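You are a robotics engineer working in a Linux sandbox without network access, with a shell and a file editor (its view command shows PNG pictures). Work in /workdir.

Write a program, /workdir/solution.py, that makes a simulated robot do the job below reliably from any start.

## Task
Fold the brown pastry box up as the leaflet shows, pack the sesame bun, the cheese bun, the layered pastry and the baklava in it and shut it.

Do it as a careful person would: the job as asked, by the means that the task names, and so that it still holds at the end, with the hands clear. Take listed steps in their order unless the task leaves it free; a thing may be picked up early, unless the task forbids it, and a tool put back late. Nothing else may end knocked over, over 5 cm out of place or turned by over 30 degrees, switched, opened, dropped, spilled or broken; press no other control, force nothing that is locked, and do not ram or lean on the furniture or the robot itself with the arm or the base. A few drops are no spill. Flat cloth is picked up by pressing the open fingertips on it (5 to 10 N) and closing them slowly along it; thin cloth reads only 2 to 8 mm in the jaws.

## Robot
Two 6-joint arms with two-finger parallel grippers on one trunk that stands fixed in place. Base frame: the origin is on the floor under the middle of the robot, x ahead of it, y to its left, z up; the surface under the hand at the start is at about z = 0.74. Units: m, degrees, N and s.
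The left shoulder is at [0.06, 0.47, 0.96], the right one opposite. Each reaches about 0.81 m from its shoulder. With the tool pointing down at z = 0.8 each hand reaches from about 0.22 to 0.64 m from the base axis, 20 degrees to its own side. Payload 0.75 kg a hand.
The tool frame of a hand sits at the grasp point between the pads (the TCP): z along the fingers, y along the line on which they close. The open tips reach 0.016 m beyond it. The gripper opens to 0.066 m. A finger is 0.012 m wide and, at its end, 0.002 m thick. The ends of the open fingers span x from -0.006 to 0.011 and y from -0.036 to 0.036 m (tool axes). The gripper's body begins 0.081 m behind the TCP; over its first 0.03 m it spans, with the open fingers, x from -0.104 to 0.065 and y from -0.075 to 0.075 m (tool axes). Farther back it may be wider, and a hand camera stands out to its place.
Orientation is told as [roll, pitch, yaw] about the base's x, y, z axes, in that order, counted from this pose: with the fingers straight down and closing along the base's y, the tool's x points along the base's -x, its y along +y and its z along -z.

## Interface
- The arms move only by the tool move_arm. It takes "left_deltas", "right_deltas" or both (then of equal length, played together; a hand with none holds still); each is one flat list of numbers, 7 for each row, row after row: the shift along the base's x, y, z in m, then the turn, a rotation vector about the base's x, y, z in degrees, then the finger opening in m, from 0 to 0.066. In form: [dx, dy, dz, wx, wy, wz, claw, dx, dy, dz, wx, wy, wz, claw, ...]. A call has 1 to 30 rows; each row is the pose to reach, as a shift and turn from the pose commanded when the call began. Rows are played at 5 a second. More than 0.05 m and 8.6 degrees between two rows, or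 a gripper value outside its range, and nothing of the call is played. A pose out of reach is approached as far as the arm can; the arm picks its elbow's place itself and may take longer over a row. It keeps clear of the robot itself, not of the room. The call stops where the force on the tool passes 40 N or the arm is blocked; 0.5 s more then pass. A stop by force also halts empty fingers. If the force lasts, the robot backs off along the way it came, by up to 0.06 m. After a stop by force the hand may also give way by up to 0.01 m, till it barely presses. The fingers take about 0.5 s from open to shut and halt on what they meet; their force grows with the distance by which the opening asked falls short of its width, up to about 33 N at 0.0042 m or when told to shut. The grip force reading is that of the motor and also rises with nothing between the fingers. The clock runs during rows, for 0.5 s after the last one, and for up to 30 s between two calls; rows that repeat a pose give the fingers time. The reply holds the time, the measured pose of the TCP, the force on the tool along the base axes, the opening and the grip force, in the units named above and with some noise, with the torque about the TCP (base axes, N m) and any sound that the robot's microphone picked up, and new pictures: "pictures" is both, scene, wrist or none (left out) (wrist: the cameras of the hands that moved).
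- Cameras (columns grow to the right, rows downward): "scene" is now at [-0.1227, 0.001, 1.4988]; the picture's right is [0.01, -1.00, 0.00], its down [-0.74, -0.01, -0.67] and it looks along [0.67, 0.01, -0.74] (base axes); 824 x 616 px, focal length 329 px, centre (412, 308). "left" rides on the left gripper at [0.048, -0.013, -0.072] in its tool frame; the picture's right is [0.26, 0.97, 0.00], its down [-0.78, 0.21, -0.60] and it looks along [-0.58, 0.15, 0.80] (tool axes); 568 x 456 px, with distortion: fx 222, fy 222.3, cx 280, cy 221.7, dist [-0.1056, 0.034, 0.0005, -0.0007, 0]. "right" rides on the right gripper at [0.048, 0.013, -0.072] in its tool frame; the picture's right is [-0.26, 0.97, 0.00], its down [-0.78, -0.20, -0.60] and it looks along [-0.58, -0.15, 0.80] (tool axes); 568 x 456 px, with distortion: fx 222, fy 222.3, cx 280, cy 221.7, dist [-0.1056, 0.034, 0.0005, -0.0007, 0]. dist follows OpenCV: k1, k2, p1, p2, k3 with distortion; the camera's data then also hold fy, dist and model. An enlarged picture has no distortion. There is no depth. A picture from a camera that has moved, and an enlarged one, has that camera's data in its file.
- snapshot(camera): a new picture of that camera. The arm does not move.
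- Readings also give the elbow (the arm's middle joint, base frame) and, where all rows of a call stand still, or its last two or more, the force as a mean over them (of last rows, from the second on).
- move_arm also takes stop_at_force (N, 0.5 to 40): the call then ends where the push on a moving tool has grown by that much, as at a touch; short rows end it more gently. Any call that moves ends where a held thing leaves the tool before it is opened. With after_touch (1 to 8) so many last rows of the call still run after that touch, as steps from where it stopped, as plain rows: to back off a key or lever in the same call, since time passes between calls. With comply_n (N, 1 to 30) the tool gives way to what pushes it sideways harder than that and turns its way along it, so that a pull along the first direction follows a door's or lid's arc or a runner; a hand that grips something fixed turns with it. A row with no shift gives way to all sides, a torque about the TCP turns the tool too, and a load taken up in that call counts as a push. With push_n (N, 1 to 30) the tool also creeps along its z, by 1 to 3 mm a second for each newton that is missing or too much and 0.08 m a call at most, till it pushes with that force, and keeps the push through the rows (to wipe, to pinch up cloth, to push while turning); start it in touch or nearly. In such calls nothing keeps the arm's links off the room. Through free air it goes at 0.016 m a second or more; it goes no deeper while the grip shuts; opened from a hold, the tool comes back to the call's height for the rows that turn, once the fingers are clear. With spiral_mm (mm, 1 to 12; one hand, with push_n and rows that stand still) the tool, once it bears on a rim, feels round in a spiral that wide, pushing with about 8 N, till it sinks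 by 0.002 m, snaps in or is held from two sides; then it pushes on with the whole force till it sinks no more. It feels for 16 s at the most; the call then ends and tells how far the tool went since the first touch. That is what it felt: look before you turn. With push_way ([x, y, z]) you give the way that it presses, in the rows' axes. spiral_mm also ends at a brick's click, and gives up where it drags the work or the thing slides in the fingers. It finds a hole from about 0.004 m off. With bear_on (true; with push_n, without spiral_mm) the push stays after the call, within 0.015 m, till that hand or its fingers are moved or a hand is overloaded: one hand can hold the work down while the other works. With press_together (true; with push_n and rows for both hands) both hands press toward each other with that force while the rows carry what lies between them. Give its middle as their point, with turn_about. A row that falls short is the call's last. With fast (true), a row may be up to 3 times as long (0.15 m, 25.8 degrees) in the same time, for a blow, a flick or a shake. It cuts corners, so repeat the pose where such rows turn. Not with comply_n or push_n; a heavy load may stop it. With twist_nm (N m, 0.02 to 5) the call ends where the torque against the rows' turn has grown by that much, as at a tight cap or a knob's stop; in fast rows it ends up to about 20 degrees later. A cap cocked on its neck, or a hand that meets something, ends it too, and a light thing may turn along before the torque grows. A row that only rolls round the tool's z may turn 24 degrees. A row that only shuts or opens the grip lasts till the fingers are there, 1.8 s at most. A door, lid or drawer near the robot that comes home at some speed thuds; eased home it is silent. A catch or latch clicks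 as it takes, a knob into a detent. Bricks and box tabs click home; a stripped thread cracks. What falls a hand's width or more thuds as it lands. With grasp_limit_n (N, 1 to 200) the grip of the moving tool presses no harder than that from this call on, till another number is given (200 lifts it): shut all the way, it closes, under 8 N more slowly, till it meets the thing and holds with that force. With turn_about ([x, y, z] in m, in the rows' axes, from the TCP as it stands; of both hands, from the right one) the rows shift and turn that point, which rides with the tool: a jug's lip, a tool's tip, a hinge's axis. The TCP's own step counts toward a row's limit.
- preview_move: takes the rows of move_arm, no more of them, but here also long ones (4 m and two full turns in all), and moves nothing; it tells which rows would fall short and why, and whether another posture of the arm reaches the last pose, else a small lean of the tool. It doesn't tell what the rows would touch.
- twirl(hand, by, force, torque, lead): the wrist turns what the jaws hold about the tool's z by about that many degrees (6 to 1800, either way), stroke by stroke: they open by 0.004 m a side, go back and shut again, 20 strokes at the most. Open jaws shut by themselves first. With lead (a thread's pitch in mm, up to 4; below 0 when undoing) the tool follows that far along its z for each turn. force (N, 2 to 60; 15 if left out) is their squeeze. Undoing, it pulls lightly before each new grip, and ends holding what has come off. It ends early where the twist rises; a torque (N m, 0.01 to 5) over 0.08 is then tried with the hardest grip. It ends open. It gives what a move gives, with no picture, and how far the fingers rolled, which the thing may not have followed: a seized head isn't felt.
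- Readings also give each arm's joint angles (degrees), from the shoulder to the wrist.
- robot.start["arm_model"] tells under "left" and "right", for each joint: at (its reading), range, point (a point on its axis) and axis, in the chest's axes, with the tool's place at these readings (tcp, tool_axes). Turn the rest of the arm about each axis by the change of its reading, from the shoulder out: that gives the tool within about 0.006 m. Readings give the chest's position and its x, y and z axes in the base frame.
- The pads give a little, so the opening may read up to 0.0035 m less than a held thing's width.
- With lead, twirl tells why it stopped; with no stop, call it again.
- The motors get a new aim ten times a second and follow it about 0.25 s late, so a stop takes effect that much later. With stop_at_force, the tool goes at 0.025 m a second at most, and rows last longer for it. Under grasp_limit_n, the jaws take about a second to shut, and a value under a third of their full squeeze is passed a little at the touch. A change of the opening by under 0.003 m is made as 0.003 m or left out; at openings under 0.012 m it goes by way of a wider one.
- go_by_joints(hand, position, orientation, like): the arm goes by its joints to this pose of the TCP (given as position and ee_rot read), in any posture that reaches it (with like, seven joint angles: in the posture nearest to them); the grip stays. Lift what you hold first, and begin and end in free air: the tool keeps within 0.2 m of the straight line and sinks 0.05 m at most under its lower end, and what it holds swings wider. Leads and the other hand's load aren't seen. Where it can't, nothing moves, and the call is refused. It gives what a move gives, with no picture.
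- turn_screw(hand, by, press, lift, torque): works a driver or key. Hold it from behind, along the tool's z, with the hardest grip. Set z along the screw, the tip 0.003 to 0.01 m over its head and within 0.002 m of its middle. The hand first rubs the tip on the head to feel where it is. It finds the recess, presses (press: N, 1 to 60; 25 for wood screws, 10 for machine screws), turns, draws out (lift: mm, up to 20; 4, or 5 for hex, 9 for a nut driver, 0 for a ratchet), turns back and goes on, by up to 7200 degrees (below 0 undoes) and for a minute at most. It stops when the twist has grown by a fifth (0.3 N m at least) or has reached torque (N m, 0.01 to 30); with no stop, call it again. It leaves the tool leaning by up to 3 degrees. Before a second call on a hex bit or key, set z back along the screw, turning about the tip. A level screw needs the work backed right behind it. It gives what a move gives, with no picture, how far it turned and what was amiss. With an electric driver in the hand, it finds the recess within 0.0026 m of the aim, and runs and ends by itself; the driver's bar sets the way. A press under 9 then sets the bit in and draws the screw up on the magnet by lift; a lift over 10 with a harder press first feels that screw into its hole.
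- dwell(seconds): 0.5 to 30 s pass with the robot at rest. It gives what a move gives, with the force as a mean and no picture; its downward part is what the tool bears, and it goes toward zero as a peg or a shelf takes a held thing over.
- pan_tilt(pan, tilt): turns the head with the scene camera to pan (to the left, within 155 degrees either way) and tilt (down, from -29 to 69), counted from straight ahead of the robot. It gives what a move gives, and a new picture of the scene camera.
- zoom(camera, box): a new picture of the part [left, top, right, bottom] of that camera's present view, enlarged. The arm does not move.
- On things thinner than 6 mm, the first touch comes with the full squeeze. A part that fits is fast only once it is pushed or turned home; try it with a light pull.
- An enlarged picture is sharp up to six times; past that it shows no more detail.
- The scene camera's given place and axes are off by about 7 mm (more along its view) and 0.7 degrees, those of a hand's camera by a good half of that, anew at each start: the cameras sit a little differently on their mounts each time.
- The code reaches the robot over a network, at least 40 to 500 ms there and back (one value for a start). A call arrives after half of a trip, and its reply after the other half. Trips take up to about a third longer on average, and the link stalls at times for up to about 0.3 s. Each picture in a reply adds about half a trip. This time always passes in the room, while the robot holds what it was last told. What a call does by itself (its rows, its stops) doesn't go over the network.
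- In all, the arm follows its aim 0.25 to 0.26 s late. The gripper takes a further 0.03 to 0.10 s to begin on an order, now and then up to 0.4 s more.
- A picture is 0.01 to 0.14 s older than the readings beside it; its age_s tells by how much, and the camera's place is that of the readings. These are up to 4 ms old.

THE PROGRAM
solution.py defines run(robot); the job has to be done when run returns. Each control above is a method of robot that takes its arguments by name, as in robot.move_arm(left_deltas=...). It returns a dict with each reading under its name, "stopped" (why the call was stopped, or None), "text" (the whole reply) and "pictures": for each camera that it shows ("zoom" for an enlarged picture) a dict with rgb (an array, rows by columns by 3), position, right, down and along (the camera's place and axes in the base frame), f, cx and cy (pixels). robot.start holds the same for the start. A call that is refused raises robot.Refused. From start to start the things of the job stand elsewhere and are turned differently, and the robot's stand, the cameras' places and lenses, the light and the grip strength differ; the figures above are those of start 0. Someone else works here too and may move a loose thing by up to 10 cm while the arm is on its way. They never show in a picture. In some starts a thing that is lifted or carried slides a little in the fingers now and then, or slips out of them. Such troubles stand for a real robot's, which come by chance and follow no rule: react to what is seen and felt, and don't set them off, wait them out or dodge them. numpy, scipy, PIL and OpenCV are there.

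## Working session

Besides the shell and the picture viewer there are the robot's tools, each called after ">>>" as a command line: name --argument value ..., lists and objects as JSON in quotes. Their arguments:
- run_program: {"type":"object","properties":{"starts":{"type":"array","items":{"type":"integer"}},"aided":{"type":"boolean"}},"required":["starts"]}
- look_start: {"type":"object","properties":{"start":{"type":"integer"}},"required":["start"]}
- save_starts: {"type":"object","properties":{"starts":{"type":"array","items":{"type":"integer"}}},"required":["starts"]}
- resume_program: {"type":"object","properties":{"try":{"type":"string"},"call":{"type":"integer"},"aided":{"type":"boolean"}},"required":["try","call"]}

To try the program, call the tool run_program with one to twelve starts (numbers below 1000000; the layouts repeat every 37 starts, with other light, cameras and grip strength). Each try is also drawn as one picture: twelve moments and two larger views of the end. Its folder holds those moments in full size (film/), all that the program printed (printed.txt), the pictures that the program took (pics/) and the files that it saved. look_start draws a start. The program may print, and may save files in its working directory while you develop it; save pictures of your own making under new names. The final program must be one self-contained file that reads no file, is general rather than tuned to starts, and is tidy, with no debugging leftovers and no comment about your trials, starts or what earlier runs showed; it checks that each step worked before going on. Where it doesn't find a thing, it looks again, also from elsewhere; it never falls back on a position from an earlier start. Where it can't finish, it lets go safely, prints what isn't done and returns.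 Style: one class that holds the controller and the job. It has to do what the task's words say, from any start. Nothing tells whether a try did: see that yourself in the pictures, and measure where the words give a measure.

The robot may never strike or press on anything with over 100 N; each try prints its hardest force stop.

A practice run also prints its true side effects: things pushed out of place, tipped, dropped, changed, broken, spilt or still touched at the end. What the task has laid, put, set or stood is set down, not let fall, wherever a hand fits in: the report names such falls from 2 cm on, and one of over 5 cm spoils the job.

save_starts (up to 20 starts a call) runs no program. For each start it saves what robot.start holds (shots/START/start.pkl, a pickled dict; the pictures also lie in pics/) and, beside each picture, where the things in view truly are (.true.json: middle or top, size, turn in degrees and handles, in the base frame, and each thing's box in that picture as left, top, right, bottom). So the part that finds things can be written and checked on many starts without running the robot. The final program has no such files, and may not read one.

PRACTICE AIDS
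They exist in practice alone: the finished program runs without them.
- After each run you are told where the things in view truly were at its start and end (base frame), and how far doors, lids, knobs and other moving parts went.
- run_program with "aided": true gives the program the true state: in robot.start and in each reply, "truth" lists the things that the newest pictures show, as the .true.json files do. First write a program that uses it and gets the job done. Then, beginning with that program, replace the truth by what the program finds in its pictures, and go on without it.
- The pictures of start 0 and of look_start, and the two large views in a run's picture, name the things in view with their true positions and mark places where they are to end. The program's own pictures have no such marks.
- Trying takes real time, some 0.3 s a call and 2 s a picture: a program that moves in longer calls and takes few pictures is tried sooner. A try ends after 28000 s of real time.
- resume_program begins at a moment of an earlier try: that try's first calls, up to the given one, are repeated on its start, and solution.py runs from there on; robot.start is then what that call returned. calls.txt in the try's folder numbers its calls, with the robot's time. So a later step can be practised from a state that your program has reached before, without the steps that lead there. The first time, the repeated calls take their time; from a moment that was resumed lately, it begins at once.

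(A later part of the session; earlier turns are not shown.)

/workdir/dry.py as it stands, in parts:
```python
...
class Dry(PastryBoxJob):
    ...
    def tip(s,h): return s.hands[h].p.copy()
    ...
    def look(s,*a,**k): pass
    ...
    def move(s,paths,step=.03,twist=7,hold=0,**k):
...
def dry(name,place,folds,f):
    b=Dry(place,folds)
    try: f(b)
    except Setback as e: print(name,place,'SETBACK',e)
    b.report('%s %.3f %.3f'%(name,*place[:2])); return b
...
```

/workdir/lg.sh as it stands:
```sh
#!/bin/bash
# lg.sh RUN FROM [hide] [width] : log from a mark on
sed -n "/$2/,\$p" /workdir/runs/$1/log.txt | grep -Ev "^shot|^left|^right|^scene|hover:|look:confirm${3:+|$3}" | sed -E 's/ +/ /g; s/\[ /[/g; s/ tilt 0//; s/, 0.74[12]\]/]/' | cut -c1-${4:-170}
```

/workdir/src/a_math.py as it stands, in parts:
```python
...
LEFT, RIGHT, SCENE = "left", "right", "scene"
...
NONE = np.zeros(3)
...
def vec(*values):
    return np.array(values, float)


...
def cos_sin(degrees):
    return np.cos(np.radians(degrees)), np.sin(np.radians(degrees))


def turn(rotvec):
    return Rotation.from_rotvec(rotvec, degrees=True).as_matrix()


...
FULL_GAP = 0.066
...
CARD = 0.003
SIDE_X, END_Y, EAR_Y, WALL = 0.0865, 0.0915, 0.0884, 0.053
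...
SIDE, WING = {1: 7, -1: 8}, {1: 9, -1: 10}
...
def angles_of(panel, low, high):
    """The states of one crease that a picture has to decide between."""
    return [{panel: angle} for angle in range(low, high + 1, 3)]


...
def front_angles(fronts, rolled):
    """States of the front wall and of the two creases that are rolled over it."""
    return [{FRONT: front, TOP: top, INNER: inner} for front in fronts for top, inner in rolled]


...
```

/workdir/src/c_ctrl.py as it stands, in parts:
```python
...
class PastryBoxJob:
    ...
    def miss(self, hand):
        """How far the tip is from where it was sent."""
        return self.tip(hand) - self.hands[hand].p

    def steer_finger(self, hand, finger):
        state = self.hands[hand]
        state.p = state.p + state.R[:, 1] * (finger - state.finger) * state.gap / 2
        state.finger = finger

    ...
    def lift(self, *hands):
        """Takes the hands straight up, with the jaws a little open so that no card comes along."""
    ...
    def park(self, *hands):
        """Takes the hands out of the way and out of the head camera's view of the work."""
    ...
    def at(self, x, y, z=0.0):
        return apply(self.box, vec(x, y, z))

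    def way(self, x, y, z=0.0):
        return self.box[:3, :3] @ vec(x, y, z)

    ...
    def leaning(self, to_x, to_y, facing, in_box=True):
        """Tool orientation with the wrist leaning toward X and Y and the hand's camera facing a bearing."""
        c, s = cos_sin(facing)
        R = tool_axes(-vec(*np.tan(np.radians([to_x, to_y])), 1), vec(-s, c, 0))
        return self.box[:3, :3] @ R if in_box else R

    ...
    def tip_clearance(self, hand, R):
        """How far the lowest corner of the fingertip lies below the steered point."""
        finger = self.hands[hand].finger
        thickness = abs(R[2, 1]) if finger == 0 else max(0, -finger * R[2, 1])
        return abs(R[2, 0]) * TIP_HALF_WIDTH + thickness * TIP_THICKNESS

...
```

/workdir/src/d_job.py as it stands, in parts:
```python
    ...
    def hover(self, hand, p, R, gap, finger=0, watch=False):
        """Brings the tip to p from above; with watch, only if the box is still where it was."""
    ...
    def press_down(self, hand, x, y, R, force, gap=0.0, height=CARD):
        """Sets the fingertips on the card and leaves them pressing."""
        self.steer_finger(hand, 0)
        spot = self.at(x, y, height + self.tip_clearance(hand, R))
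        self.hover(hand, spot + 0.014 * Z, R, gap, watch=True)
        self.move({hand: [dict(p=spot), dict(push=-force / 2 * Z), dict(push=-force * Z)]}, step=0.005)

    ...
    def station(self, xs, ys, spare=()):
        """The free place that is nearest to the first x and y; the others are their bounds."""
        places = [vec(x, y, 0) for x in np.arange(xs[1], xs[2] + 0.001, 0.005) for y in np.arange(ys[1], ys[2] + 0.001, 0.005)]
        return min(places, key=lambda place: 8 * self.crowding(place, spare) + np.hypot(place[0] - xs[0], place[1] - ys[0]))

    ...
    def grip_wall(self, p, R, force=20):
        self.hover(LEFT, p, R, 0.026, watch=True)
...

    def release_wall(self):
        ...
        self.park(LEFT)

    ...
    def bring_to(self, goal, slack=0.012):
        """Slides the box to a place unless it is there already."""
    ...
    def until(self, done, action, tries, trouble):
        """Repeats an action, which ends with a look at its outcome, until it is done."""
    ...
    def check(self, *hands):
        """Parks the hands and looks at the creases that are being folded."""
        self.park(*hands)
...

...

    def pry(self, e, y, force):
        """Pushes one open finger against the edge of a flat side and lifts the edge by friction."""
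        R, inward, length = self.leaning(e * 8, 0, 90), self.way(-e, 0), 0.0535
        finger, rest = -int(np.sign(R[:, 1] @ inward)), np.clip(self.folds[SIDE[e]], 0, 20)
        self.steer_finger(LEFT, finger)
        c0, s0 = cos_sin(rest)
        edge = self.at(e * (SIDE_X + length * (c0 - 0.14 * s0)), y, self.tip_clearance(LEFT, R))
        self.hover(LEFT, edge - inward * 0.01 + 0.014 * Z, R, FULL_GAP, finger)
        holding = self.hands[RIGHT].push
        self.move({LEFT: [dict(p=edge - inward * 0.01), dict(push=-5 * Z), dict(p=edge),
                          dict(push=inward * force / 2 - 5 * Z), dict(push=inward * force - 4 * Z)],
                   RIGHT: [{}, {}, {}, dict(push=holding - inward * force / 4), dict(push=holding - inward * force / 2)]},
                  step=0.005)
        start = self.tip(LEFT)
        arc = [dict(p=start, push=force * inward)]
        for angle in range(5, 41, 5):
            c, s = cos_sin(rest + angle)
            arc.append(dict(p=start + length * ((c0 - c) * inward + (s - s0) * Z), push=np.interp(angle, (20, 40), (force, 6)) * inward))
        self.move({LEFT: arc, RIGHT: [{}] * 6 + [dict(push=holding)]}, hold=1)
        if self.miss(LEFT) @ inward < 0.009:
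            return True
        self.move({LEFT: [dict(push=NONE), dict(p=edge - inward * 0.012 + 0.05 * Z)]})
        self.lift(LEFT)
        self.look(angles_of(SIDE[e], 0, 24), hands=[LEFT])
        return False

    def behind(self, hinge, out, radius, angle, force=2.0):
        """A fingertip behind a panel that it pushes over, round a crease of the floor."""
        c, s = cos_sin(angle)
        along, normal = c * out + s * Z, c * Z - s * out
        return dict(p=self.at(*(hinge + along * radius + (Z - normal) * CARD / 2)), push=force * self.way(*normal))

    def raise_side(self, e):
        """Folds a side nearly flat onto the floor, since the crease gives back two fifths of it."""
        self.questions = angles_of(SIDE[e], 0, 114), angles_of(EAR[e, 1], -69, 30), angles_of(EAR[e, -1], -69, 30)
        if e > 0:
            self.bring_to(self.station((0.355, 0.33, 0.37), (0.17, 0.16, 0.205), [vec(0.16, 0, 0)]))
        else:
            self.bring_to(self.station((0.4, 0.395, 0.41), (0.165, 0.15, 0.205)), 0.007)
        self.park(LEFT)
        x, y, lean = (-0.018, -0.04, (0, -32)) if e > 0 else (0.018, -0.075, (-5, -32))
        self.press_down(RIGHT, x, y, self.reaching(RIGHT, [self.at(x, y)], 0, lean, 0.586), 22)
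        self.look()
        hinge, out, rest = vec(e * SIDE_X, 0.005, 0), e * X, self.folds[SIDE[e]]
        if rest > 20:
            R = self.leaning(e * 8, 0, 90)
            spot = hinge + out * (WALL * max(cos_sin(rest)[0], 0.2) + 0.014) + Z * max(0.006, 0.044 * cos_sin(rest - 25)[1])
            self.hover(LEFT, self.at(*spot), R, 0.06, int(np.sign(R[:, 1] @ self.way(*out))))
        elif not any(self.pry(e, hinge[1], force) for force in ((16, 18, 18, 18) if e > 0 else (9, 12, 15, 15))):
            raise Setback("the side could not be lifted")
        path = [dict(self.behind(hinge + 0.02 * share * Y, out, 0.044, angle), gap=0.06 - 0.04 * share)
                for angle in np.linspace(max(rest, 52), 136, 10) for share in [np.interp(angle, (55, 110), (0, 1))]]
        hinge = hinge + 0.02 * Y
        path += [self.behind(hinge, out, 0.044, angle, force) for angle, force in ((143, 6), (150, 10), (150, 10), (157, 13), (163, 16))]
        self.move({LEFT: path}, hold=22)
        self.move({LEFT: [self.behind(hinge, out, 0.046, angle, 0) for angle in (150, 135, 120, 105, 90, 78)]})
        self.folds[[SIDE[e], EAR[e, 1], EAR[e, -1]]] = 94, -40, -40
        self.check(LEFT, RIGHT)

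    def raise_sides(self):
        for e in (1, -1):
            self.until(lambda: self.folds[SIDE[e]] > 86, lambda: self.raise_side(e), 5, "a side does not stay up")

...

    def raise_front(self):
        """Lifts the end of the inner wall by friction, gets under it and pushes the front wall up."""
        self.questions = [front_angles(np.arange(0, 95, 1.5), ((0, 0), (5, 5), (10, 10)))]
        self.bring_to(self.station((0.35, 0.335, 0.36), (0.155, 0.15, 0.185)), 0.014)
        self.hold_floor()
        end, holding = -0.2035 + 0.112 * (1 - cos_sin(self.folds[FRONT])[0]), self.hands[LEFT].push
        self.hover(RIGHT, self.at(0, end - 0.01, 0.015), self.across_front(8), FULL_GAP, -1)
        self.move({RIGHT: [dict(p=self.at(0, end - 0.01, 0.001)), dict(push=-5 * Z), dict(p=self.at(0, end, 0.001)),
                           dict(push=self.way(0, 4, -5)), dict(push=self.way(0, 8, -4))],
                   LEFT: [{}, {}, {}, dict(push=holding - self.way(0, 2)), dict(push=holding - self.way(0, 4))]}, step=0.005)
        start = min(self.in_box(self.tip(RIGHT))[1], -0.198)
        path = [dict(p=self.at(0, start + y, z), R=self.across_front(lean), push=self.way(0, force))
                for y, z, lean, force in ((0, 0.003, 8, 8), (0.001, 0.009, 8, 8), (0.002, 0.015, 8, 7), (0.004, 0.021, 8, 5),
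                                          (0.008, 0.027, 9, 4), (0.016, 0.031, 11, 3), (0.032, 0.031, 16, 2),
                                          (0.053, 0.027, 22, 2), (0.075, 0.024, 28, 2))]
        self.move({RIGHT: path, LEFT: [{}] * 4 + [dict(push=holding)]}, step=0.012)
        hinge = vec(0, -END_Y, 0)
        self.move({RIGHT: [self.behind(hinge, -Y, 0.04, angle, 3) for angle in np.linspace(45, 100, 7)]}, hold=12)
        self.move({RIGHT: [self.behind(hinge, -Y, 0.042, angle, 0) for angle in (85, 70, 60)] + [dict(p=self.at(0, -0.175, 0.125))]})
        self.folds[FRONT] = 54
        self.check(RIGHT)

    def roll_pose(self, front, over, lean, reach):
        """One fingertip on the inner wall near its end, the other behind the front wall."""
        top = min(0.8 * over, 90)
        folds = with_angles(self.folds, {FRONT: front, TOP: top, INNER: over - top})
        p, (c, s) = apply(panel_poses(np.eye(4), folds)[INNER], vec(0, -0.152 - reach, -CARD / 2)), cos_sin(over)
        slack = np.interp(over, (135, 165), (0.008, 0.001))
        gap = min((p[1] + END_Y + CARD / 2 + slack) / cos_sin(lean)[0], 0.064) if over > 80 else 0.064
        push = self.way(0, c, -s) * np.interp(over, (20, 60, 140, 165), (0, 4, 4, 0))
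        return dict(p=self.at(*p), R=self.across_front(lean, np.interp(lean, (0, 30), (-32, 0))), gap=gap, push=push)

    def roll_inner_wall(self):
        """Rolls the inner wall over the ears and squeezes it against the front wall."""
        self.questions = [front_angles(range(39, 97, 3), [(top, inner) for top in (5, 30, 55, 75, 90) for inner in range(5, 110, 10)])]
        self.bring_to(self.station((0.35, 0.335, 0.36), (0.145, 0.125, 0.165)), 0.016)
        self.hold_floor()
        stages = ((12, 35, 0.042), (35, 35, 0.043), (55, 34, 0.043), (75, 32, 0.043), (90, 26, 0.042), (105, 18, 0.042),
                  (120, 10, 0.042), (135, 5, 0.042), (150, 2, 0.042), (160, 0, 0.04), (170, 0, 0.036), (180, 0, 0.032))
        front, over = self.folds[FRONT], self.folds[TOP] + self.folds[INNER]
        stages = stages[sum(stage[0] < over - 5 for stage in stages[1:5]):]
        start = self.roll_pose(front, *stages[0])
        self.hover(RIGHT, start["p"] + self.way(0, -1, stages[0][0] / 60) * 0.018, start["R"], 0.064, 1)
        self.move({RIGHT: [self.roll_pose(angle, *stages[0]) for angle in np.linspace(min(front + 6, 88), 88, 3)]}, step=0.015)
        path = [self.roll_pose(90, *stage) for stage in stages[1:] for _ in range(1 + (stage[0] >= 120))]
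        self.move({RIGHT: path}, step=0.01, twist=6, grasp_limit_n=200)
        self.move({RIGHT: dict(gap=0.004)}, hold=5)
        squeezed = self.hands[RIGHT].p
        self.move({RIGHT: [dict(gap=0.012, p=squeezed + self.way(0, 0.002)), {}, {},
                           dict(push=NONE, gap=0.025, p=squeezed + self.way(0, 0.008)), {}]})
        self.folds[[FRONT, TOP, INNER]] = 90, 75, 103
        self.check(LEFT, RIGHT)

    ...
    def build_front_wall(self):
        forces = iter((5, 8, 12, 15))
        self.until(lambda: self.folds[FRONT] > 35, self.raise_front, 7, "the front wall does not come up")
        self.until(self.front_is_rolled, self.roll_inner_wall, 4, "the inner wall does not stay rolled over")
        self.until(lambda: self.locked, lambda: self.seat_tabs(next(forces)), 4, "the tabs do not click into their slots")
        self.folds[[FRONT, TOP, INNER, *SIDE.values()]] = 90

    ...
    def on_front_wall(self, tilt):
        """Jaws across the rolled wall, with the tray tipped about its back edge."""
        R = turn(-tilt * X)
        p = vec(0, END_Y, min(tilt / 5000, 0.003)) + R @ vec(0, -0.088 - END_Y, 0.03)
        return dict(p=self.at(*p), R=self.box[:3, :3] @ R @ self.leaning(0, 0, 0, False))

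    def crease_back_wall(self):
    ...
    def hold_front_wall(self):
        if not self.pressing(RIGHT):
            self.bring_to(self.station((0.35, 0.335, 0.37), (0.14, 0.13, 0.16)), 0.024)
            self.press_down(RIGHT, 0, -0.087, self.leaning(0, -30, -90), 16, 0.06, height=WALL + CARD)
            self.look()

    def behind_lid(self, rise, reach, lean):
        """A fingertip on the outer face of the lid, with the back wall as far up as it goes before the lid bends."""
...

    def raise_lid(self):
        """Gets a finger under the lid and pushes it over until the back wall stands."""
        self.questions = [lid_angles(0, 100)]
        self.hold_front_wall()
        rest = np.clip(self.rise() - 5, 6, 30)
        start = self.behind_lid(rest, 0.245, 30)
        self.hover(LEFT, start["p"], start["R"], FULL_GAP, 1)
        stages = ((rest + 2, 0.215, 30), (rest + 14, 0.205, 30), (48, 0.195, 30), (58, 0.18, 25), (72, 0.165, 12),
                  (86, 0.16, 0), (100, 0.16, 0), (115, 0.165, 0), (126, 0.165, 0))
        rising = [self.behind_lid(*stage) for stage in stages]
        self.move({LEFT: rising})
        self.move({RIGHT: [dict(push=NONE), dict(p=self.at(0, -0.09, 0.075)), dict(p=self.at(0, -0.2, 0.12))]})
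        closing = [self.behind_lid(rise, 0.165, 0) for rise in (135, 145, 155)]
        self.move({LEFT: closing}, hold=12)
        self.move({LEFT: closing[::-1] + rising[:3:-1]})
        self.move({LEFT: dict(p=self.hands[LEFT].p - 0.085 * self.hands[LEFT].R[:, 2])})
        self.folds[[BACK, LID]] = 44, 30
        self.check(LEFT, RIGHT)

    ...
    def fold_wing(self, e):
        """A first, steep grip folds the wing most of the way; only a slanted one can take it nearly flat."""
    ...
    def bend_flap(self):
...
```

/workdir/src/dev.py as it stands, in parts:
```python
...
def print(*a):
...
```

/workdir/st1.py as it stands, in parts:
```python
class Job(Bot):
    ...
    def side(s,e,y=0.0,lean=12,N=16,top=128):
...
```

```bash
cd /workdir && cp -r src src_v072 && python3 - <<'EOF'
import re
p='src/d_job.py'; s=open(p).read()

# --- pry / sides
a=s.index('    def pry(self, e, y, force):'); b=s.index('    def behind(self, hinge')
s=s[:a]+'''    def tipped(self, p, R, hinge, out, tilt):
        """A grip that is given in the box's frame, once the floor is tipped about one of its creases."""
        turned = turn(tilt * np.cross(Z, out))
        return dict(p=self.at(*(hinge + turned @ (p - hinge))), R=self.box[:3, :3] @ turned @ R)

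    def crease_by_tipping(self, hinge, out, spot, lean, grip_lean):
        """The right hand keeps a flat panel on the table while the left one tips the floor up by the far side."""
        self.park(LEFT)
        self.press_down(RIGHT, *spot, self.leaning(*lean, -90), 20)
        self.look()
        grip = vec(SIDE_X + 0.04 * cos_sin(self.folds[SIDE[1]])[0], 0.05, 0.04), self.leaning(0, grip_lean, 90, False)
        self.grip_wall(**self.tipped(*grip, hinge, out, 0))
        self.move({LEFT: [self.tipped(*grip, hinge - 0.002 * out, out, tilt) for tilt in range(5, 51, 5)]}, hold=20)
        self.move({LEFT: [self.tipped(*grip, hinge, out, tilt) for tilt in range(45, 19, -5)]})
        self.move({RIGHT: [dict(push=NONE), dict(p=self.hands[RIGHT].p - 0.08 * self.hands[RIGHT].R[:, 2])]})
        self.move({LEFT: [self.tipped(*grip, hinge, out, tilt) for tilt in (15, 10, 6, 3, 0)]})
        self.release_wall()
        self.check(RIGHT)

    def pry(self, e, y, force):
        """Pushes one open finger against the edge of a low side and lifts the edge by friction."""
        R, inward, length = self.leaning(e * 8, 0, 90), self.way(-e, 0), 0.0535
        finger, rest = -int(np.sign(R[:, 1] @ inward)), max(self.folds[SIDE[e]], 0)
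        self.steer_finger(LEFT, finger)
        c0, s0 = cos_sin(rest)
        below = min(length * s0, 0.012)
        down = -5 * Z if below < 0.012 else NONE
        edge = self.at(e * (SIDE_X + length * c0 - 0.14 * below), y, length * s0 - below + self.tip_clearance(LEFT, R))
        self.hover(LEFT, edge - inward * 0.01 + 0.014 * Z, R, FULL_GAP, finger)
        holding = self.hands[RIGHT].push
        self.move({LEFT: [dict(p=edge - inward * 0.01), dict(push=down), dict(p=edge),
                          dict(push=inward * force / 2 + down), dict(push=inward * force + 0.8 * down)],
                   RIGHT: [{}, {}, {}, dict(push=holding - inward * force / 4), dict(push=holding - inward * force / 2)]},
                  step=0.005)
        start = self.tip(LEFT)
        arc = [dict(p=start, push=force * inward)]
        for k, (c, s) in enumerate(zip(*cos_sin(np.linspace(rest, min(rest + 40, 55), 9)[1:]))):
            arc.append(dict(p=start + length * ((c0 - c) * inward + (s - s0) * Z), push=np.interp(k, (3, 7), (force, 6)) * inward))
        self.move({LEFT: arc, RIGHT: [{}] * 6 + [dict(push=holding)]}, hold=1)
        if self.miss(LEFT) @ inward < 0.009:
            return True
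        self.move({LEFT: [dict(push=NONE), dict(p=edge - inward * 0.012 + 0.05 * Z)]})
        self.lift(LEFT)
        self.look(angles_of(SIDE[e], 0, 45), hands=[LEFT])
        return False

'''+s[b:]
s=s.replace('''            self.bring_to(self.station((0.4, 0.395, 0.41), (0.165, 0.15, 0.205)), 0.007)
        self.park(LEFT)
''','''            self.bring_to(self.station((0.4, 0.395, 0.41), (0.165, 0.15, 0.185)), 0.007)
        if e < 0 and self.folds[SIDE[e]] < 15:
            return self.crease_by_tipping(-SIDE_X * X, -X, (-0.107, -0.05), (-6, -30), 0)
        self.park(LEFT)
''')
s=s.replace('''        if rest > 20:
            R = self.leaning(e * 8, 0, 90)''','''        if rest > 45:
            R = self.leaning(e * 8, 0, 90)''')
s=s.replace('''        elif not any(self.pry(e, hinge[1], force) for force in ((16, 18, 18, 18) if e > 0 else (9, 12, 15, 15))):''',
'''        elif not any(self.pry(e, hinge[1], np.interp(self.folds[SIDE[e]], (12, 20), (force, 6))) for force in (16, 18, 18, 18)):''')
s=s.replace('''lambda: self.raise_side(e), 5, "a side''','''lambda: self.raise_side(e), 6, "a side''')

# --- front
a=s.index('    def raise_front(self):'); b=s.index('    def roll_pose(self')
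s=s[:a]+'''    def crease_front_wall(self):
        self.questions = [front_angles(np.arange(0, 60, 1.5), ((0, 0), (5, 5)))]
        self.bring_to(self.station((0.35, 0.335, 0.36), (0.145, 0.125, 0.165)), 0.014)
        self.crease_by_tipping(-END_Y * Y, -Y, (-0.015, -0.118), (0, -30), 25)

'''+s[b:]
s=s.replace('''        gap = min((p[1] + END_Y + CARD / 2 + slack) / cos_sin(lean)[0], 0.064) if over > 80 else 0.064
''','''        gap = min((p[1] + END_Y + CARD / 2 + slack) / cos_sin(lean)[0], 0.064) if over > 80 else min(p[2] / 1.2, 0.064)
''')
s=s.replace("front_angles(range(39, 97, 3), [(top","front_angles(range(15, 97, 3), [(top")
s=s.replace('''        start = self.roll_pose(front, *stages[0])
        self.hover(RIGHT, start["p"] + self.way(0, -1, stages[0][0] / 60) * 0.018, start["R"], 0.064, 1)
        self.move({RIGHT: [self.roll_pose(angle, *stages[0]) for angle in np.linspace(min(front + 6, 88), 88, 3)]}, step=0.015)
''','''        front -= np.interp(front, (20, 55), (12, 0))
        start = self.roll_pose(front, *stages[0])
        self.hover(RIGHT, start["p"] + self.way(0, -1, stages[0][0] / 60) * 0.018, start["R"], start["gap"], 1)
        self.move({RIGHT: [self.roll_pose(angle, *stages[0]) for angle in (*np.arange(front + 4, 84, 8), 88)]}, step=0.015)
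''')
s=s.replace('''self.until(lambda: self.folds[FRONT] > 35, self.raise_front, 7, "the front wall does not come up")''',
'''self.until(lambda: self.folds[FRONT] > 15, self.crease_front_wall, 4, "the front wall does not take a crease")''')

# --- back wall
s=s.replace('''        R = turn(-tilt * X)
        p = vec(0, END_Y, min(tilt / 5000, 0.003)) + R @ vec(0, -0.088 - END_Y, 0.03)
        return dict(p=self.at(*p), R=self.box[:3, :3] @ R @ self.leaning(0, 0, 0, False))
''','''        grip = self.tipped(vec(0, -0.088, 0.03), self.leaning(0, 0, 0, False), END_Y * Y, Y, tilt)
        return dict(grip, p=grip["p"] + min(tilt / 5000, 0.003) * Z)
''')
s=s.replace("self.press_down(RIGHT, 0, -0.087, self.leaning(0, -30, -90), 16, 0.06, height=WALL + CARD)","self.press_down(RIGHT, 0, -0.087, self.leaning(0, -47, -90), 16, 0.06, height=WALL + CARD)")
s=s.replace('''        self.move({LEFT: rising})
        self.move({RIGHT: [dict(push=NONE), dict(p=self.at(0, -0.09, 0.075)), dict(p=self.at(0, -0.2, 0.12))]})
        closing = [self.behind_lid(rise, 0.165, 0) for rise in (135, 145, 155)]
        self.move({LEFT: closing}, hold=12)
        self.move({LEFT: closing[::-1] + rising[:3:-1]})
''','''        self.move({LEFT: rising}, hold=12)
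        self.move({LEFT: rising[:3:-1]})
''')
s=s.replace("(86, 0.16, 0), (100, 0.16, 0), (115, 0.165, 0), (126, 0.165, 0))","(86, 0.16, 0), (100, 0.16, 0), (115, 0.165, 0), (128, 0.165, 0), (141, 0.165, 0), (153, 0.165, 0))")
s=s.replace('''        self.folds[[BACK, LID]] = 44, 30
        self.check(LEFT, RIGHT)''','''        self.folds[[BACK, LID]] = 44, 30
        self.check(LEFT)''')
open(p,'w').write(s)
EOF
cat > t32.py <<'EOF'
from dry import *
for place in ((.4,.165,0),(.41,.185,0),(.395,.15,0)):
    dry('tip near',place,{7:94,11:-40,12:-40},lambda b:b.raise_side(-1))
    dry('near',place,{7:94,11:-40,12:-40,8:26},lambda b:(setattr(b,'miss',lambda h:np.zeros(3)),b.raise_side(-1)))
for place in ((.35,.145,0),(.335,.125,0),(.36,.165,0)):
    dry('tip front',place,EARS,lambda b:b.crease_front_wall())
    dry('roll',place,{**EARS,1:20},lambda b:b.roll_inner_wall())
    dry('lid',place,{**TRAY,4:17},lambda b:b.raise_lid())
EOF
python3 t32.py
```

```text
tip near 0.400 0.165 l reach 0.312..0.502(travel:804) hands 72(crease_by_tipping:1191) plat 109 J2 -21 J3 129 J4 -78..0 J5 33..86 J6 32..208
tip near 0.400 0.165 r reach 0.377..0.525(travel:804) hands 91(crease_by_tipping:1193) plat 27 J2 -21 J3 114 J4 0..16 J5 26..86 J6 -56..149
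near 0.400 0.165 l reach 0.358..0.391(raise_side:1255) hands 28(raise_side:1255) plat 24 J2 -21 J3 118 J4 -12..0 J5 32..86 J6 32..156
near 0.400 0.165 r reach 0.377..0.568(lift:819) hands 40(pry:1217) plat 165 J2 -21 J3 114 J4 0..24 J5 39..86 J6 -56..40
tip near 0.410 0.185 l reach 0.302..0.501(lift:819) hands 72(crease_by_tipping:1191) plat 116 J2 -21 J3 131 J4 -81..0 J5 30..86 J6 32..208
tip near 0.410 0.185 r reach 0.377..0.547(travel:804) hands 91(crease_by_tipping:1193) plat 37 J2 -21 J3 114 J4 0..14 J5 31..86 J6 -56..151
near 0.410 0.185 l reach 0.348..0.384(raise_side:1255) hands 28(raise_side:1255) plat 33 J2 -21 J3 121 J4 -12..0 J5 31..86 J6 32..153
near 0.410 0.185 r reach 0.377..0.590(lift:819) hands 40(pry:1217) plat 175 J2 -21 J3 114 J4 0..21 J5 45..86 J6 -56..44
tip near 0.395 0.150 l reach 0.321..0.506(lift:819) hands 72(crease_by_tipping:1191) plat 106 J2 -21 J3 127 J4 -76..0 J5 34..86 J6 32..207
tip near 0.395 0.150 r reach 0.377..0.510(travel:804) hands 91(crease_by_tipping:1193) plat 22 J2 -21 J3 114 J4 0..17 J5 24..86 J6 -56..148
near 0.395 0.150 l reach 0.366..0.398(raise_side:1255) hands 28(raise_side:1255) plat 19 J2 -21 J3 116 J4 -12..0 J5 34..86 J6 32..157
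near 0.395 0.150 r reach 0.377..0.553(lift:819) hands 40(pry:1217) plat 160 J2 -21 J3 114 J4 0..27 J5 36..86 J6 -56..38
tip front 0.350 0.145 l reach 0.377..0.591(crease_by_tipping:1191) hands 64(crease_by_tipping:1191) plat 181 J2 -21 J3 114 J4 -16..36 J5 39..106 J6 32..138
tip front 0.350 0.145 r reach 0.377..0.479(travel:804) hands 117(crease_by_tipping:1193) plat 80 J2 -21 J3 114 J4 0..38 J5 27..86 J6 -56..125
roll 0.350 0.145 l reach 0.377..0.398(travel:804) hands 22(lift:819) plat 112 J2 -21 J3 114 J4 0..39 J5 39..86 J6 32..102
roll 0.350 0.145 r reach 0.377..0.562(roll_inner_wall:1332) hands 17(roll_inner_wall:1332) plat 57 J2 -21 J3 114 J4 -35..65 J5 27..86 J6 -56..88
lid 0.350 0.145 l reach 0.314..0.522(raise_lid:1403) hands 2(raise_lid:1403) plat 116 J2 -21 J3 128 J4 0..35 J5 54..86 J6 -47..54
lid 0.350 0.145 r reach 0.381..0.470(travel:804) hands 300(travel:804) plat 96 J2 -18 J3 113 J4 2..74 J5 28..84 J6 -49..89
tip front 0.335 0.125 l reach 0.377..0.597(crease_by_tipping:1191) hands 64(crease_by_tipping:1191) plat 166 J2 -21 J3 114 J4 -16..37 J5 37..109 J6 32..140
tip front 0.335 0.125 r reach 0.377..0.454(travel:804) hands 117(crease_by_tipping:1193) plat 65 J2 -21 J3 114 J4 0..43 J5 24..86 J6 -56..122
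roll 0.335 0.125 l reach 0.377..0.397(travel:804) hands 22(lift:819) plat 97 J2 -21 J3 114 J4 0..39 J5 37..86 J6 32..105
roll 0.335 0.125 r reach 0.376..0.539(roll_inner_wall:1332) hands 17(roll_inner_wall:1332) plat 42 J2 -21 J3 114 J4 -37..71 J5 26..86 J6 -56..92
lid 0.335 0.125 l reach 0.294..0.529(raise_lid:1403) hands 2(raise_lid:1403) plat 103 J2 -21 J3 133 J4 0..37 J5 52..86 J6 -47..57
lid 0.335 0.125 r reach 0.380..0.445(travel:804) hands 300(travel:804) plat 81 J2 -18 J3 113 J4 3..81 J5 27..84 J6 -49..82
tip front 0.360 0.165 l reach 0.377..0.583(crease_by_tipping:1191) hands 64(crease_by_tipping:1191) plat 191 J2 -21 J3 114 J4 -16..36 J5 40..103 J6 32..136
tip front 0.360 0.165 r reach 0.377..0.501(travel:804) hands 117(crease_by_tipping:1193) plat 90 J2 -21 J3 114 J4 0..34 J5 30..86 J6 -56..128
roll 0.360 0.165 l reach 0.377..0.395(travel:804) hands 22(lift:819) plat 122 J2 -21 J3 114 J4 0..38 J5 40..86 J6 32..99
roll 0.360 0.165 r reach 0.377..0.585(roll_inner_wall:1332) hands 17(roll_inner_wall:1332) plat 67 J2 -21 J3 114 J4 -33..60 J5 28..86 J6 -56..84
lid 0.360 0.165 l reach 0.330..0.512(raise_lid:1403) hands 2(raise_lid:1403) plat 125 J2 -21 J3 125 J4 0..33 J5 57..86 J6 -48..52
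lid 0.360 0.165 r reach 0.382..0.492(travel:804) hands 300(travel:804) plat 106 J2 -18 J3 113 J4 2..68 J5 28..84 J6 -49..95
```

```bash
cd /workdir && cat > t33.py <<'EOF'
from dry import *
for place in ((.35,.14,0),(.33,.125,0),(.37,.17,0)):
  for bw,lid in ((44,30),(37,15),(32,12)):
    print(bw,lid)
    for e in (-1,1):
        dry('wing%d'%e,place,{**TRAY,4:bw,5:lid},lambda b:(b.fold_wing(e),b.fold_wing(e)))
    dry('flap',place,{**TRAY,4:bw,5:lid,9:90,10:90,6:-30},lambda b:b.bend_flap())
EOF
python3 t33.py | grep -v " r reach"
```

```text
44 30
wing-1 0.350 0.140 l reach 0.208..0.462(lift:819) hands 119(fold_wing:1427) plat 91 J2 -45 J3 151 J4 -22..15 J5 38..107 J6 -129..32
wing1 0.350 0.140 l reach 0.285..0.585(travel:804) hands 120(fold_wing:1427) plat 116 J2 -21 J3 135 J4 -60..20 J5 32..123 J6 -99..32
flap 0.350 0.140 l reach 0.331..0.471(lift:819) hands 101(bend_flap:1449) plat 105 J2 -21 J3 125 J4 -50..48 J5 68..112 J6 -25..67
37 15
wing-1 0.350 0.140 l reach 0.132..0.400(fold_wing:1427) hands 207(fold_wing:1427) plat 60 J2 -52 J3 166 J4 -13..58 J5 38..93 J6 -50..306
wing1 0.350 0.140 l reach 0.218..0.527(travel:804) hands 208(fold_wing:1427) plat 103 J2 -21 J3 149 J4 -87..34 J5 -6..105 J6 -145..32
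flap 0.350 0.140 l reach 0.324..0.425(bend_flap:1449) hands 101(bend_flap:1449) plat 105 J2 -21 J3 126 J4 -50..57 J5 65..112 J6 -55..67
32 12
wing-1 0.350 0.140 l reach 0.124..0.391(fold_wing:1427) hands 239(fold_wing:1427) plat 39 J2 -41 J3 167 J4 -5..65 J5 44..92 J6 -62..291
wing1 0.350 0.140 l reach 0.202..0.518(travel:804) hands 239(fold_wing:1430) plat 93 J2 -21 J3 152 J4 -4..132 J5 5..104 J6 -263..32
flap 0.350 0.140 l reach 0.326..0.425(bend_flap:1449) hands 101(bend_flap:1449) plat 105 J2 -21 J3 126 J4 -50..57 J5 62..112 J6 -63..67
44 30
wing-1 0.330 0.125 l reach 0.207..0.464(lift:819) hands 119(fold_wing:1427) plat 80 J2 -45 J3 151 J4 -20..17 J5 39..108 J6 -117..32
wing1 0.330 0.125 l reach 0.282..0.584(travel:804) hands 120(fold_wing:1427) plat 104 J2 -21 J3 135 J4 -60..20 J5 35..125 J6 -94..32
flap 0.330 0.125 l reach 0.313..0.469(lift:819) hands 101(bend_flap:1449) plat 85 J2 -21 J3 129 J4 -46..49 J5 66..113 J6 -23..68
37 15
wing-1 0.330 0.125 l reach 0.117..0.383(fold_wing:1427) hands 207(fold_wing:1427) plat 49 J2 -59 J3 169 J4 -13..56 J5 35..91 J6 -44..309
wing1 0.330 0.125 l reach 0.206..0.507(travel:804) hands 208(fold_wing:1427) plat 90 J2 -21 J3 151 J4 -158..35 J5 5..101 J6 -142..35
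flap 0.330 0.125 l reach 0.301..0.422(bend_flap:1449) hands 101(bend_flap:1449) plat 85 J2 -21 J3 131 J4 -46..58 J5 64..113 J6 -56..68
32 12
wing-1 0.330 0.125 l reach 0.102..0.377(travel:804) hands 239(fold_wing:1427) plat 30 J2 -49 J3 171 J4 -7..66 J5 42..89 J6 -55..293
wing1 0.330 0.125 l reach 0.186..0.497(travel:804) hands 239(fold_wing:1430) plat 79 J2 -21 J3 155 J4 -51..49 J5 -19..101 J6 -163..32
flap 0.330 0.125 l reach 0.304..0.422(bend_flap:1449) hands 101(bend_flap:1449) plat 85 J2 -21 J3 131 J4 -46..58 J5 61..113 J6 -65..68
44 30
wing-1 0.370 0.170 l reach 0.206..0.451(lift:819) hands 119(fold_wing:1427) plat 104 J2 -45 J3 151 J4 -24..12 J5 38..105 J6 -147..32
wing1 0.370 0.170 l reach 0.283..0.589(travel:804) hands 120(fold_wing:1427) plat 129 J2 -21 J3 135 J4 -60..19 J5 26..124 J6 -106..32
flap 0.370 0.170 l reach 0.352..0.463(lift:819) hands 101(bend_flap:1449) plat 125 J2 -21 J3 120 J4 -54..47 J5 70..110 J6 -27..66
37 15
wing-1 0.370 0.170 l reach 0.154..0.415(fold_wing:1427) hands 207(fold_wing:1427) plat 71 J2 -43 J3 161 J4 -13..56 J5 43..96 J6 -59..301
wing1 0.370 0.170 l reach 0.230..0.548(travel:804) hands 208(fold_wing:1427) plat 117 J2 -21 J3 146 J4 -17..117 J5 4..109 J6 -252..32
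flap 0.370 0.170 l reach 0.353..0.420(bend_flap:1449) hands 101(bend_flap:1449) plat 125 J2 -21 J3 119 J4 -54..55 J5 67..110 J6 -53..66
32 12
wing-1 0.370 0.170 l reach 0.154..0.410(fold_wing:1427) hands 239(fold_wing:1427) plat 42 J2 -32 J3 161 J4 -3..61 J5 48..95 J6 -74..288
wing1 0.370 0.170 l reach 0.220..0.542(travel:804) hands 239(fold_wing:1430) plat 107 J2 -21 J3 148 J4 0..117 J5 10..109 J6 -255..32
flap 0.370 0.170 l reach 0.352..0.420(bend_flap:1449) hands 101(bend_flap:1449) plat 125 J2 -21 J3 120 J4 -54..55 J5 63..110 J6 -60..66
```

```bash
cd /workdir && ./lg.sh 072_start7 's4 call' 'settle|xxxx' 210 | sed -n 1,75p
```

```text
===== s4 call 198 t 508.3
 bring_to [350. 150. 0.] from [350.9 140.3 -0. ]
[202] grip_wall:1117 l B [-2. -85.5 25.3] err [-4.2 2.2 -4.7] F [-1.9 3. -0.1] g 8.5 q [56 44 77 -4 61 58]
[203] crease_back_wall:1370 l B [2.5 42.9 180.9] err [2.5 0.1 2.6] F [0.6 -0.6 2.4] g 8.7 q [18 12 129 83 63 -45]
[204] crease_back_wall:1371 l B [1.3 -88. 31.9] err [1.3 0. 1.9] F [-3.1 5. -0.1] g 8.5 q [56 44 76 -4 61 58]
[205] release_wall:1120 l B [3. -88.2 31.9] err [3. -0.2 1.9] F [-0.4 1.1 0.7] g 25.5 q [56 44 76 -5 61 58]
 > look:check [208] true [0.351, 0.142] 0.0 est-true [2.2 -1.1] -0.5 q 0.80 fw=89.5/90 top=92.1/90 in=87.2/90 bw=16/14 lid=-2/1 S+=90 S-=90 E+f=90/87 E+b=86/86 E-f=90/87 E-b=86/87
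 bring_to [350. 140. 0.] from [353.2 140.9 -0.5]
[212] press_down:1062 r B [-0. -85.5 61.1] err [0.1 1.3 2.6] F [1. 1.9 20.6] g 60.3 q [57 44 78 25 34 127]
 > look:hold_front_wall [213] true [0.351, 0.142] 0.0 est-true [2.6 -1.1] -0.5 q 0.84 fw=90.0 top=92.0/90 in=87.2/90 bw=16/14 lid=-2?/1 S+=90 S-=90 E+f=90/87 E+b=86/86 E-f=90/87 E-b=86/87
[216] raise_lid:1398 l B [0.5 -1.2 193.5] err [0.5 3. 4.6] F [-2.1 5. -0.2] g 65.8 q [52 24 78 -5 79 55]
[217] raise_lid:1399 r B [1.3 -201.7 121.4] err [1.3 -1.7 1.4] F [3.4 4.3 -0.4] g 60.3 q [47 23 102 31 35 113]
[218] raise_lid:1401 l B [2.2 -58.1 132.8] err [2.2 -0.7 7.3] F [-1.7 3.9 2.2] g 65.8 q [56 36 70 -5 75 58]
[219] raise_lid:1402 l B [0. 169.6 209.3] err [0. 1.4 4.2] F [2.7 -1.8 0.4] g 65.5 q [28 -3 111 7 67 25]
[220] raise_lid:1403 l B [-3.7 187.7 291.8] err [-3.7 1.8 3.6] F [-0.1 -0.5 -0.9] g 65.5 q [25 -8 101 7 82 25]
 > look:check [224] true [0.342, 0.004] 0.0 est-true [-1.6 -1.2] -0.8 q 0.68 fw=89.5?/90 top=92.0?/90 in=87.2?/90 bw=16?/28 lid=37/36 flap=-12/0 S+=90? S-=90? E+f=90?/87 E+b=87?/86 E-f=90?/87 E-b=86?/87
===== s5 call 224 t 577.2
 bring_to [350. 140. 0.] from [340.4 2.8 -0.8]
[229] grip_wall:1117 l B [84. -1.6 37.3] err [-0.8 -1.2 -2.7] F [0.3 0.4 0.6] g 2.1 q [53 61 40 -4 77 144]
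[230] lead:1129 l B [92.3 138.6 39.6] err [0.7 1.1 -0.4] F [4. -4.5 -2.5] g 2.1 q [42 39 83 -4 57 134]
[231] release_wall:1120 l B [83.6 1.3 39.8] err [-1.2 1.8 -0.2] F [1. -0.1 -2. ] g 26.0 q [42 39 83 -4 57 133]
 > look:bring_to [234] true [0.347, 0.142] 1.0 est-true [1.2 -0.8] 0.4 q 0.75 fw=89.5/90 top=92.0/90 in=87.2/90 bw=29/28 lid=37/36 flap=-12/0 S+=90/90 S-=90? E+f=90/87 E+b=87/86 E-f=90?/87 E-b=87/87
[238] press_down:1062 r B [-0.4 -85.4 60.8] err [0. 1.5 2.3] F [1.7 2. 22.2] g 60.3 q [57 43 78 26 35 125]
 > look:hold_front_wall [239] true [0.347, 0.142] 1.0 est-true [1.1 -0.9] 0.3 q 0.74 fw=90.4/90 top=92.0/90 in=87.2/90 bw=29?/28 lid=37?/36 flap=-12/0 S+=90/90 S-=90 E+f=90/87 E+b=87/86 E-f=90/87 E-b=87/87
[242] fold_wing:1424 l B [-111.2 198.2 150.6] err [-0.2 -0.2 -3. ] F [2.7 -2.4 -1. ] g 2.1 q [26 -40 161 21 33 -167]
[244] fold_wing:1425 l B [-62.7 180.3 163.9] err [0.2 -0.6 2. ] F [-4.1 0.5 -1.4] g 2.1 q [22 -3 124 13 70 -31]
[245] fold_wing:1428 l B [-93.7 180.1 213.8] err [0.1 1.5 3.9] F [-0.6 -1.3 -2.1] g 16.1 q [37 -24 132 -2 65 -65]
RESYNC left [0.2 0.6 -5.3]
 > look:check [249] true [0.347, 0.142] 1.0 est-true [1.1 -0.6] 0.3 q 0.76 fw=89.5/90 top=92.1/90 in=87.1/90 bw=29?/30 lid=34?/36 flap=-12/-11 S+=90/90 S-=90 W-=76?/72 E+f=90/87 E+b=87/86 E-f=90/87 E-b=87/87
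[252] fold_wing:1424 l B [-93.9 163.3 169.8] err [0.2 -0.3 -0.4] F [0.3 -1.1 1.5] g 1.8 q [60 -6 128 -27 71 -33]
[253] fold_wing:1425 l B [-51. 183. 161.9] err [-1.3 -1.1 0.7] F [-0.2 0.3 2.2] g 2.1 q [20 19 104 13 97 -10]
[254] fold_wing:1428 l B [-84. 144.9 215.5] err [-0.9 -0.7 2.7] F [0.1 0.3 -1.9] g 15.9 q [54 -1 112 -17 87 -32]
 > look:check [257] true [0.346, 0.142] 1.0 est-true [1.8 -0.6] 0.5 q 0.85 fw=89.5/90 top=92.1/90 in=87.1/90 bw=29?/30 lid=34/38 flap=-33/-35 S+=90/90 S-=90 W-=90/90 E+f=90/87 E+b=87/86 E-f=90/87 E-b=87/87
[260] fold_wing:1424 l B [111.6 189.7 161.2] err [0.6 -0.2 2.6] F [0.3 0.8 0.5] g 2.1 q [9 29 82 19 89 2]
[261] fold_wing:1425 l B [61.3 170. 167.2] err [-1.6 -1.9 1.3] F [2.1 -2.1 0. ] g 2.3 q [26 0 119 -3 46 -106]
[262] fold_wing:1428 l B [94.9 165.6 215.7] err [1. -1.2 2.2] F [0.3 -0.1 -2.2] g 16.1 q [22 15 87 0 82 -53]
 > look:check [265] true [0.347, 0.142] 1.0 est-true [1.1 -0.6] 0.2 q 0.85 fw=89.5/90 top=92.1/90 in=87.1/90 bw=29?/26 lid=40/42 flap=-33/-36 S+=90/90 S-=90 W+=74/77 W-=90?/90 E+f=90/87 E+b=87/86 E-f=90/87 E-b=
[268] fold_wing:1424 l B [90.1 159. 169.5] err [-0.5 -0.3 1.5] F [3. -3.4 -0.1] g 1.8 q [33 29 78 -18 93 -42]
[269] fold_wing:1425 l B [48.7 182.9 159. ] err [-1. 1.9 -0.4] F [3.1 -2.8 -0.5] g 2.1 q [37 -7 142 -74 23 -53]
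[270] fold_wing:1428 l B [84. 140.3 210.1] err [0.9 -0.4 0.4] F [0.2 -0.3 -1.7] g 15.9 q [38 23 80 -23 92 -48]
 > look:check [273] true [0.348, 0.142] 0.0 est-true [0.1 -0.7] -0.4 q 0.84 fw=89.5/90 top=92.1/90 in=87.1/90 bw=29?/26 lid=41/42 flap=-35/-41 S+=90/90 S-=90 W+=90/94 W-=90?/90 E+f=90/87 E+b=87/86 E-f=90/87 E-b
===== s6 call 273 t 737.8
[276] bend_flap:1446 l B [-0.4 224.9 199.5] err [-0.4 -0.5 -0.2] F [0.6 0.1 1. ] g 1.8 q [-15 7 128 54 83 -44]
[278] bend_flap:1447 l B [0.9 248.9 128.3] err [0.9 -4.6 0.3] F [-1.8 0.8 1.4] g 1.8 q [47 47 102 -55 113 70]
[279] bend_flap:1449 l B [0.9 181.6 219.6] err [0.9 -1.2 2.1] F [-2.5 2.3 -1.3] g 29.9 q [48 18 97 -36 102 53]
 > look:check [282] true [0.347, 0.142] 0.0 est-true [1.6 -0.2] -0.2 q 0.79 fw=89.5/90 top=92.2/90 in=87.1/90 bw=29?/27 lid=30/32 flap=80/80 S+=90/90 S-=90 W+=90/94 W-=90?/90 E+f=90/87 E+b=87/86 E-f=90/87 E-b=8
===== s7 call 284 t 775.5
 bring_to [350. 100. 0.] from [348.6 141.8 -0.2]
[288] grip_wall:1117 l B [82.1 2.3 36.4] err [-4.7 0.5 -3.6] F [-3. 2.3 1.1] g 2.1 q [43 41 81 -4 60 134]
[289] lead:1129 l B [88.6 -38.8 39.7] err [-0.2 -1. -0.3] F [-4.1 4.1 0.2] g 2.1 q [45 46 70 -4 65 137]
[290] release_wall:1120 l B [87.7 0.5 39.8] err [0.8 -1.3 -0.2] F [-4.3 4.3 1.3] g 26.0 q [45 46 70 -4 65 137]
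 > look:bring_to [294] true [0.348, 0.099] 0.0 est-true [0.4 -1.5] -0.4 q 0.69 fw=89.5?/90 top=92.2?/90 in=87.1?/90 bw=27/27 lid=32/32 flap=80/80 S+=90?/90 S-=90? W+=90/94 W-=90/90 E+f=90?/87 E+b=87/86 E-f=90?/
 > look:check [295] true [0.348, 0.099] 0.0 est-true [0.2 -3.7] -0.3 q 0.75 fw=89.5?/90 top=92.2?/90 in=87.1?/90 bw=27/25 lid=32/33 flap=80/80 S+=90?/90 S-=90? W+=90/94 W-=90/90 E+f=90?/87 E+b=87/86 E-f=90?/87 
 pastries [('bun', '0.97', 'r0.03', 'che [-2.7 -3.5] dyaw -3 B[78. -254. 19.]'), ('bak', '0.97', 'r0.14', 'bak [-2.8 -4.8] dyaw -1 B[138.3 -309.7 16. ]'), ('bun', '0.94', 'r0.19', 'ses [-1.2 -5.5] dyaw -4 B[208
 carry bun [31. 29.] swing -46 tip 0 tool [3.3 45.5 -89. ]
[301] look_down_on:1527 r B [207.3 -238.9 86.9] err [-0.4 -0.1 -0.1] F [0.7 0.9 1.6] g 66.0 q [34 38 82 2 32 166]
 down bun 0.92 ses [-2.2 -3.1] dyaw -3 B[208.9 -233.3 19. ]
[303] look_down_on:1527 r B [207.6 -237.4 50.9] err [0.9 -0.9 -1.1] F [0.7 1.2 1.1] g 66.0 q [34 42 82 3 28 165]
 down bun 0.91 ses [-0.8 -4.6] dyaw 3 B[208.9 -233.3 19. ]
[305] pack_one:1542 r B [208.4 -238.6 12.8] err [0.3 -0.6 0.8] F [-5. -3. 1.2] g 66.0 q [33 47 82 12 25 150]
[306] pack_one:1543 r B [209.4 -236.5 13.2] err [1.2 1.5 1.2] F [-2.6 -1.8 1.6] g 44.4 q [32 47 81 13 25 149]
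[307] pack_one:1547 r B [30.1 30.7 79.5] err [-0.9 1.7 -2.5] F [-5.2 -10.1 1. ] g 44.4 q [60 60 40 11 55 143]
[308] pack_one:1551 r B [31. 26.6 11. ] err [-0. -2.4 -2. ] F [-3.6 -5.4 2. ] g 44.4 q [60 66 43 12 48 142]
[309] pack_one:1552 r B [30.8 28.8 12.2] err [-0.2 -0.2 -0.8] F [-1.7 -2.5 1. ] g 59.3 q [60 66 42 13 47 141]
[310] pack_one:1553 r B [29.9 29.1 95.4] err [-1.1 0.1 2.4] F [0.1 -0.2 -2.2] g 59.3 q [60 58 41 11 55 144]
 bring_to [350. 100. 0.] from [348.2 95.3 -0.3]
 > look:check [314] true [0.348, 0.099] 0.0 est-true [0.2 -3.7] -0.3 q 0.78 fw=89.5?/90 top=92.2?/90 in=87.1?/90 bw=27/25 lid=32/33 flap=80/80 S+=90?/90 S-=90? W+=90/94 W-=90/90 E+f=90?/87 E+b=87?/86 E-f=90?/87
 pastries [('bun', '0.71', 'r0.21', 'ses [0.8 -2.5] dyaw -2 B[27.7 26.9 18. ]'), ('bun', '0.97', 'r0.03', 'che [-2.7 -3.5] dyaw -3 B[78.1 -253.9 19. ]'), ('bak', '0.97', 'r0.15', 'bak [-2.6 -4.9] dyaw -1 B[138.
 carry bun [-31. -31.] swing -45 tip 0 tool [2.2 4.5 -99.9]
[319] look_down_on:1527 r B [74. -258.4 86.3] err [-1.4 -1.1 -0.7] F [-0.8 -0.7 1.1] g 66.0 q [43 31 89 -5 56 -2]
 down bun 0.92 che [-1.5 -2.9] dyaw 2 B[78.1 -253.9 19. ]
[321] look_down_on:1527 r B [76.4 -256.2 51.9] err [-0.3 0.6 -0.1] F [-0.5 0.6 2.2] g 66.0 q [43 35 89 -5 52 -7]
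 down bun 0.93 che [-1.1 -3. ] dyaw -1 B[78.1 -253.9 19. ]
[323] pack_one:1542 r B [78. -256.7 12.3] err [0.9 0.1 0.3] F [1.8 0.2 1.7] g 66.0 q [43 40 90 -5 46 -3]
[324] pack_one:1543 r B [76.3 -258.3 9.8] err [-0.8 -1.5 -2.2] F [0. -0.5 2.4] g 45.3 q [43 40 90 -5 46 -3]
```

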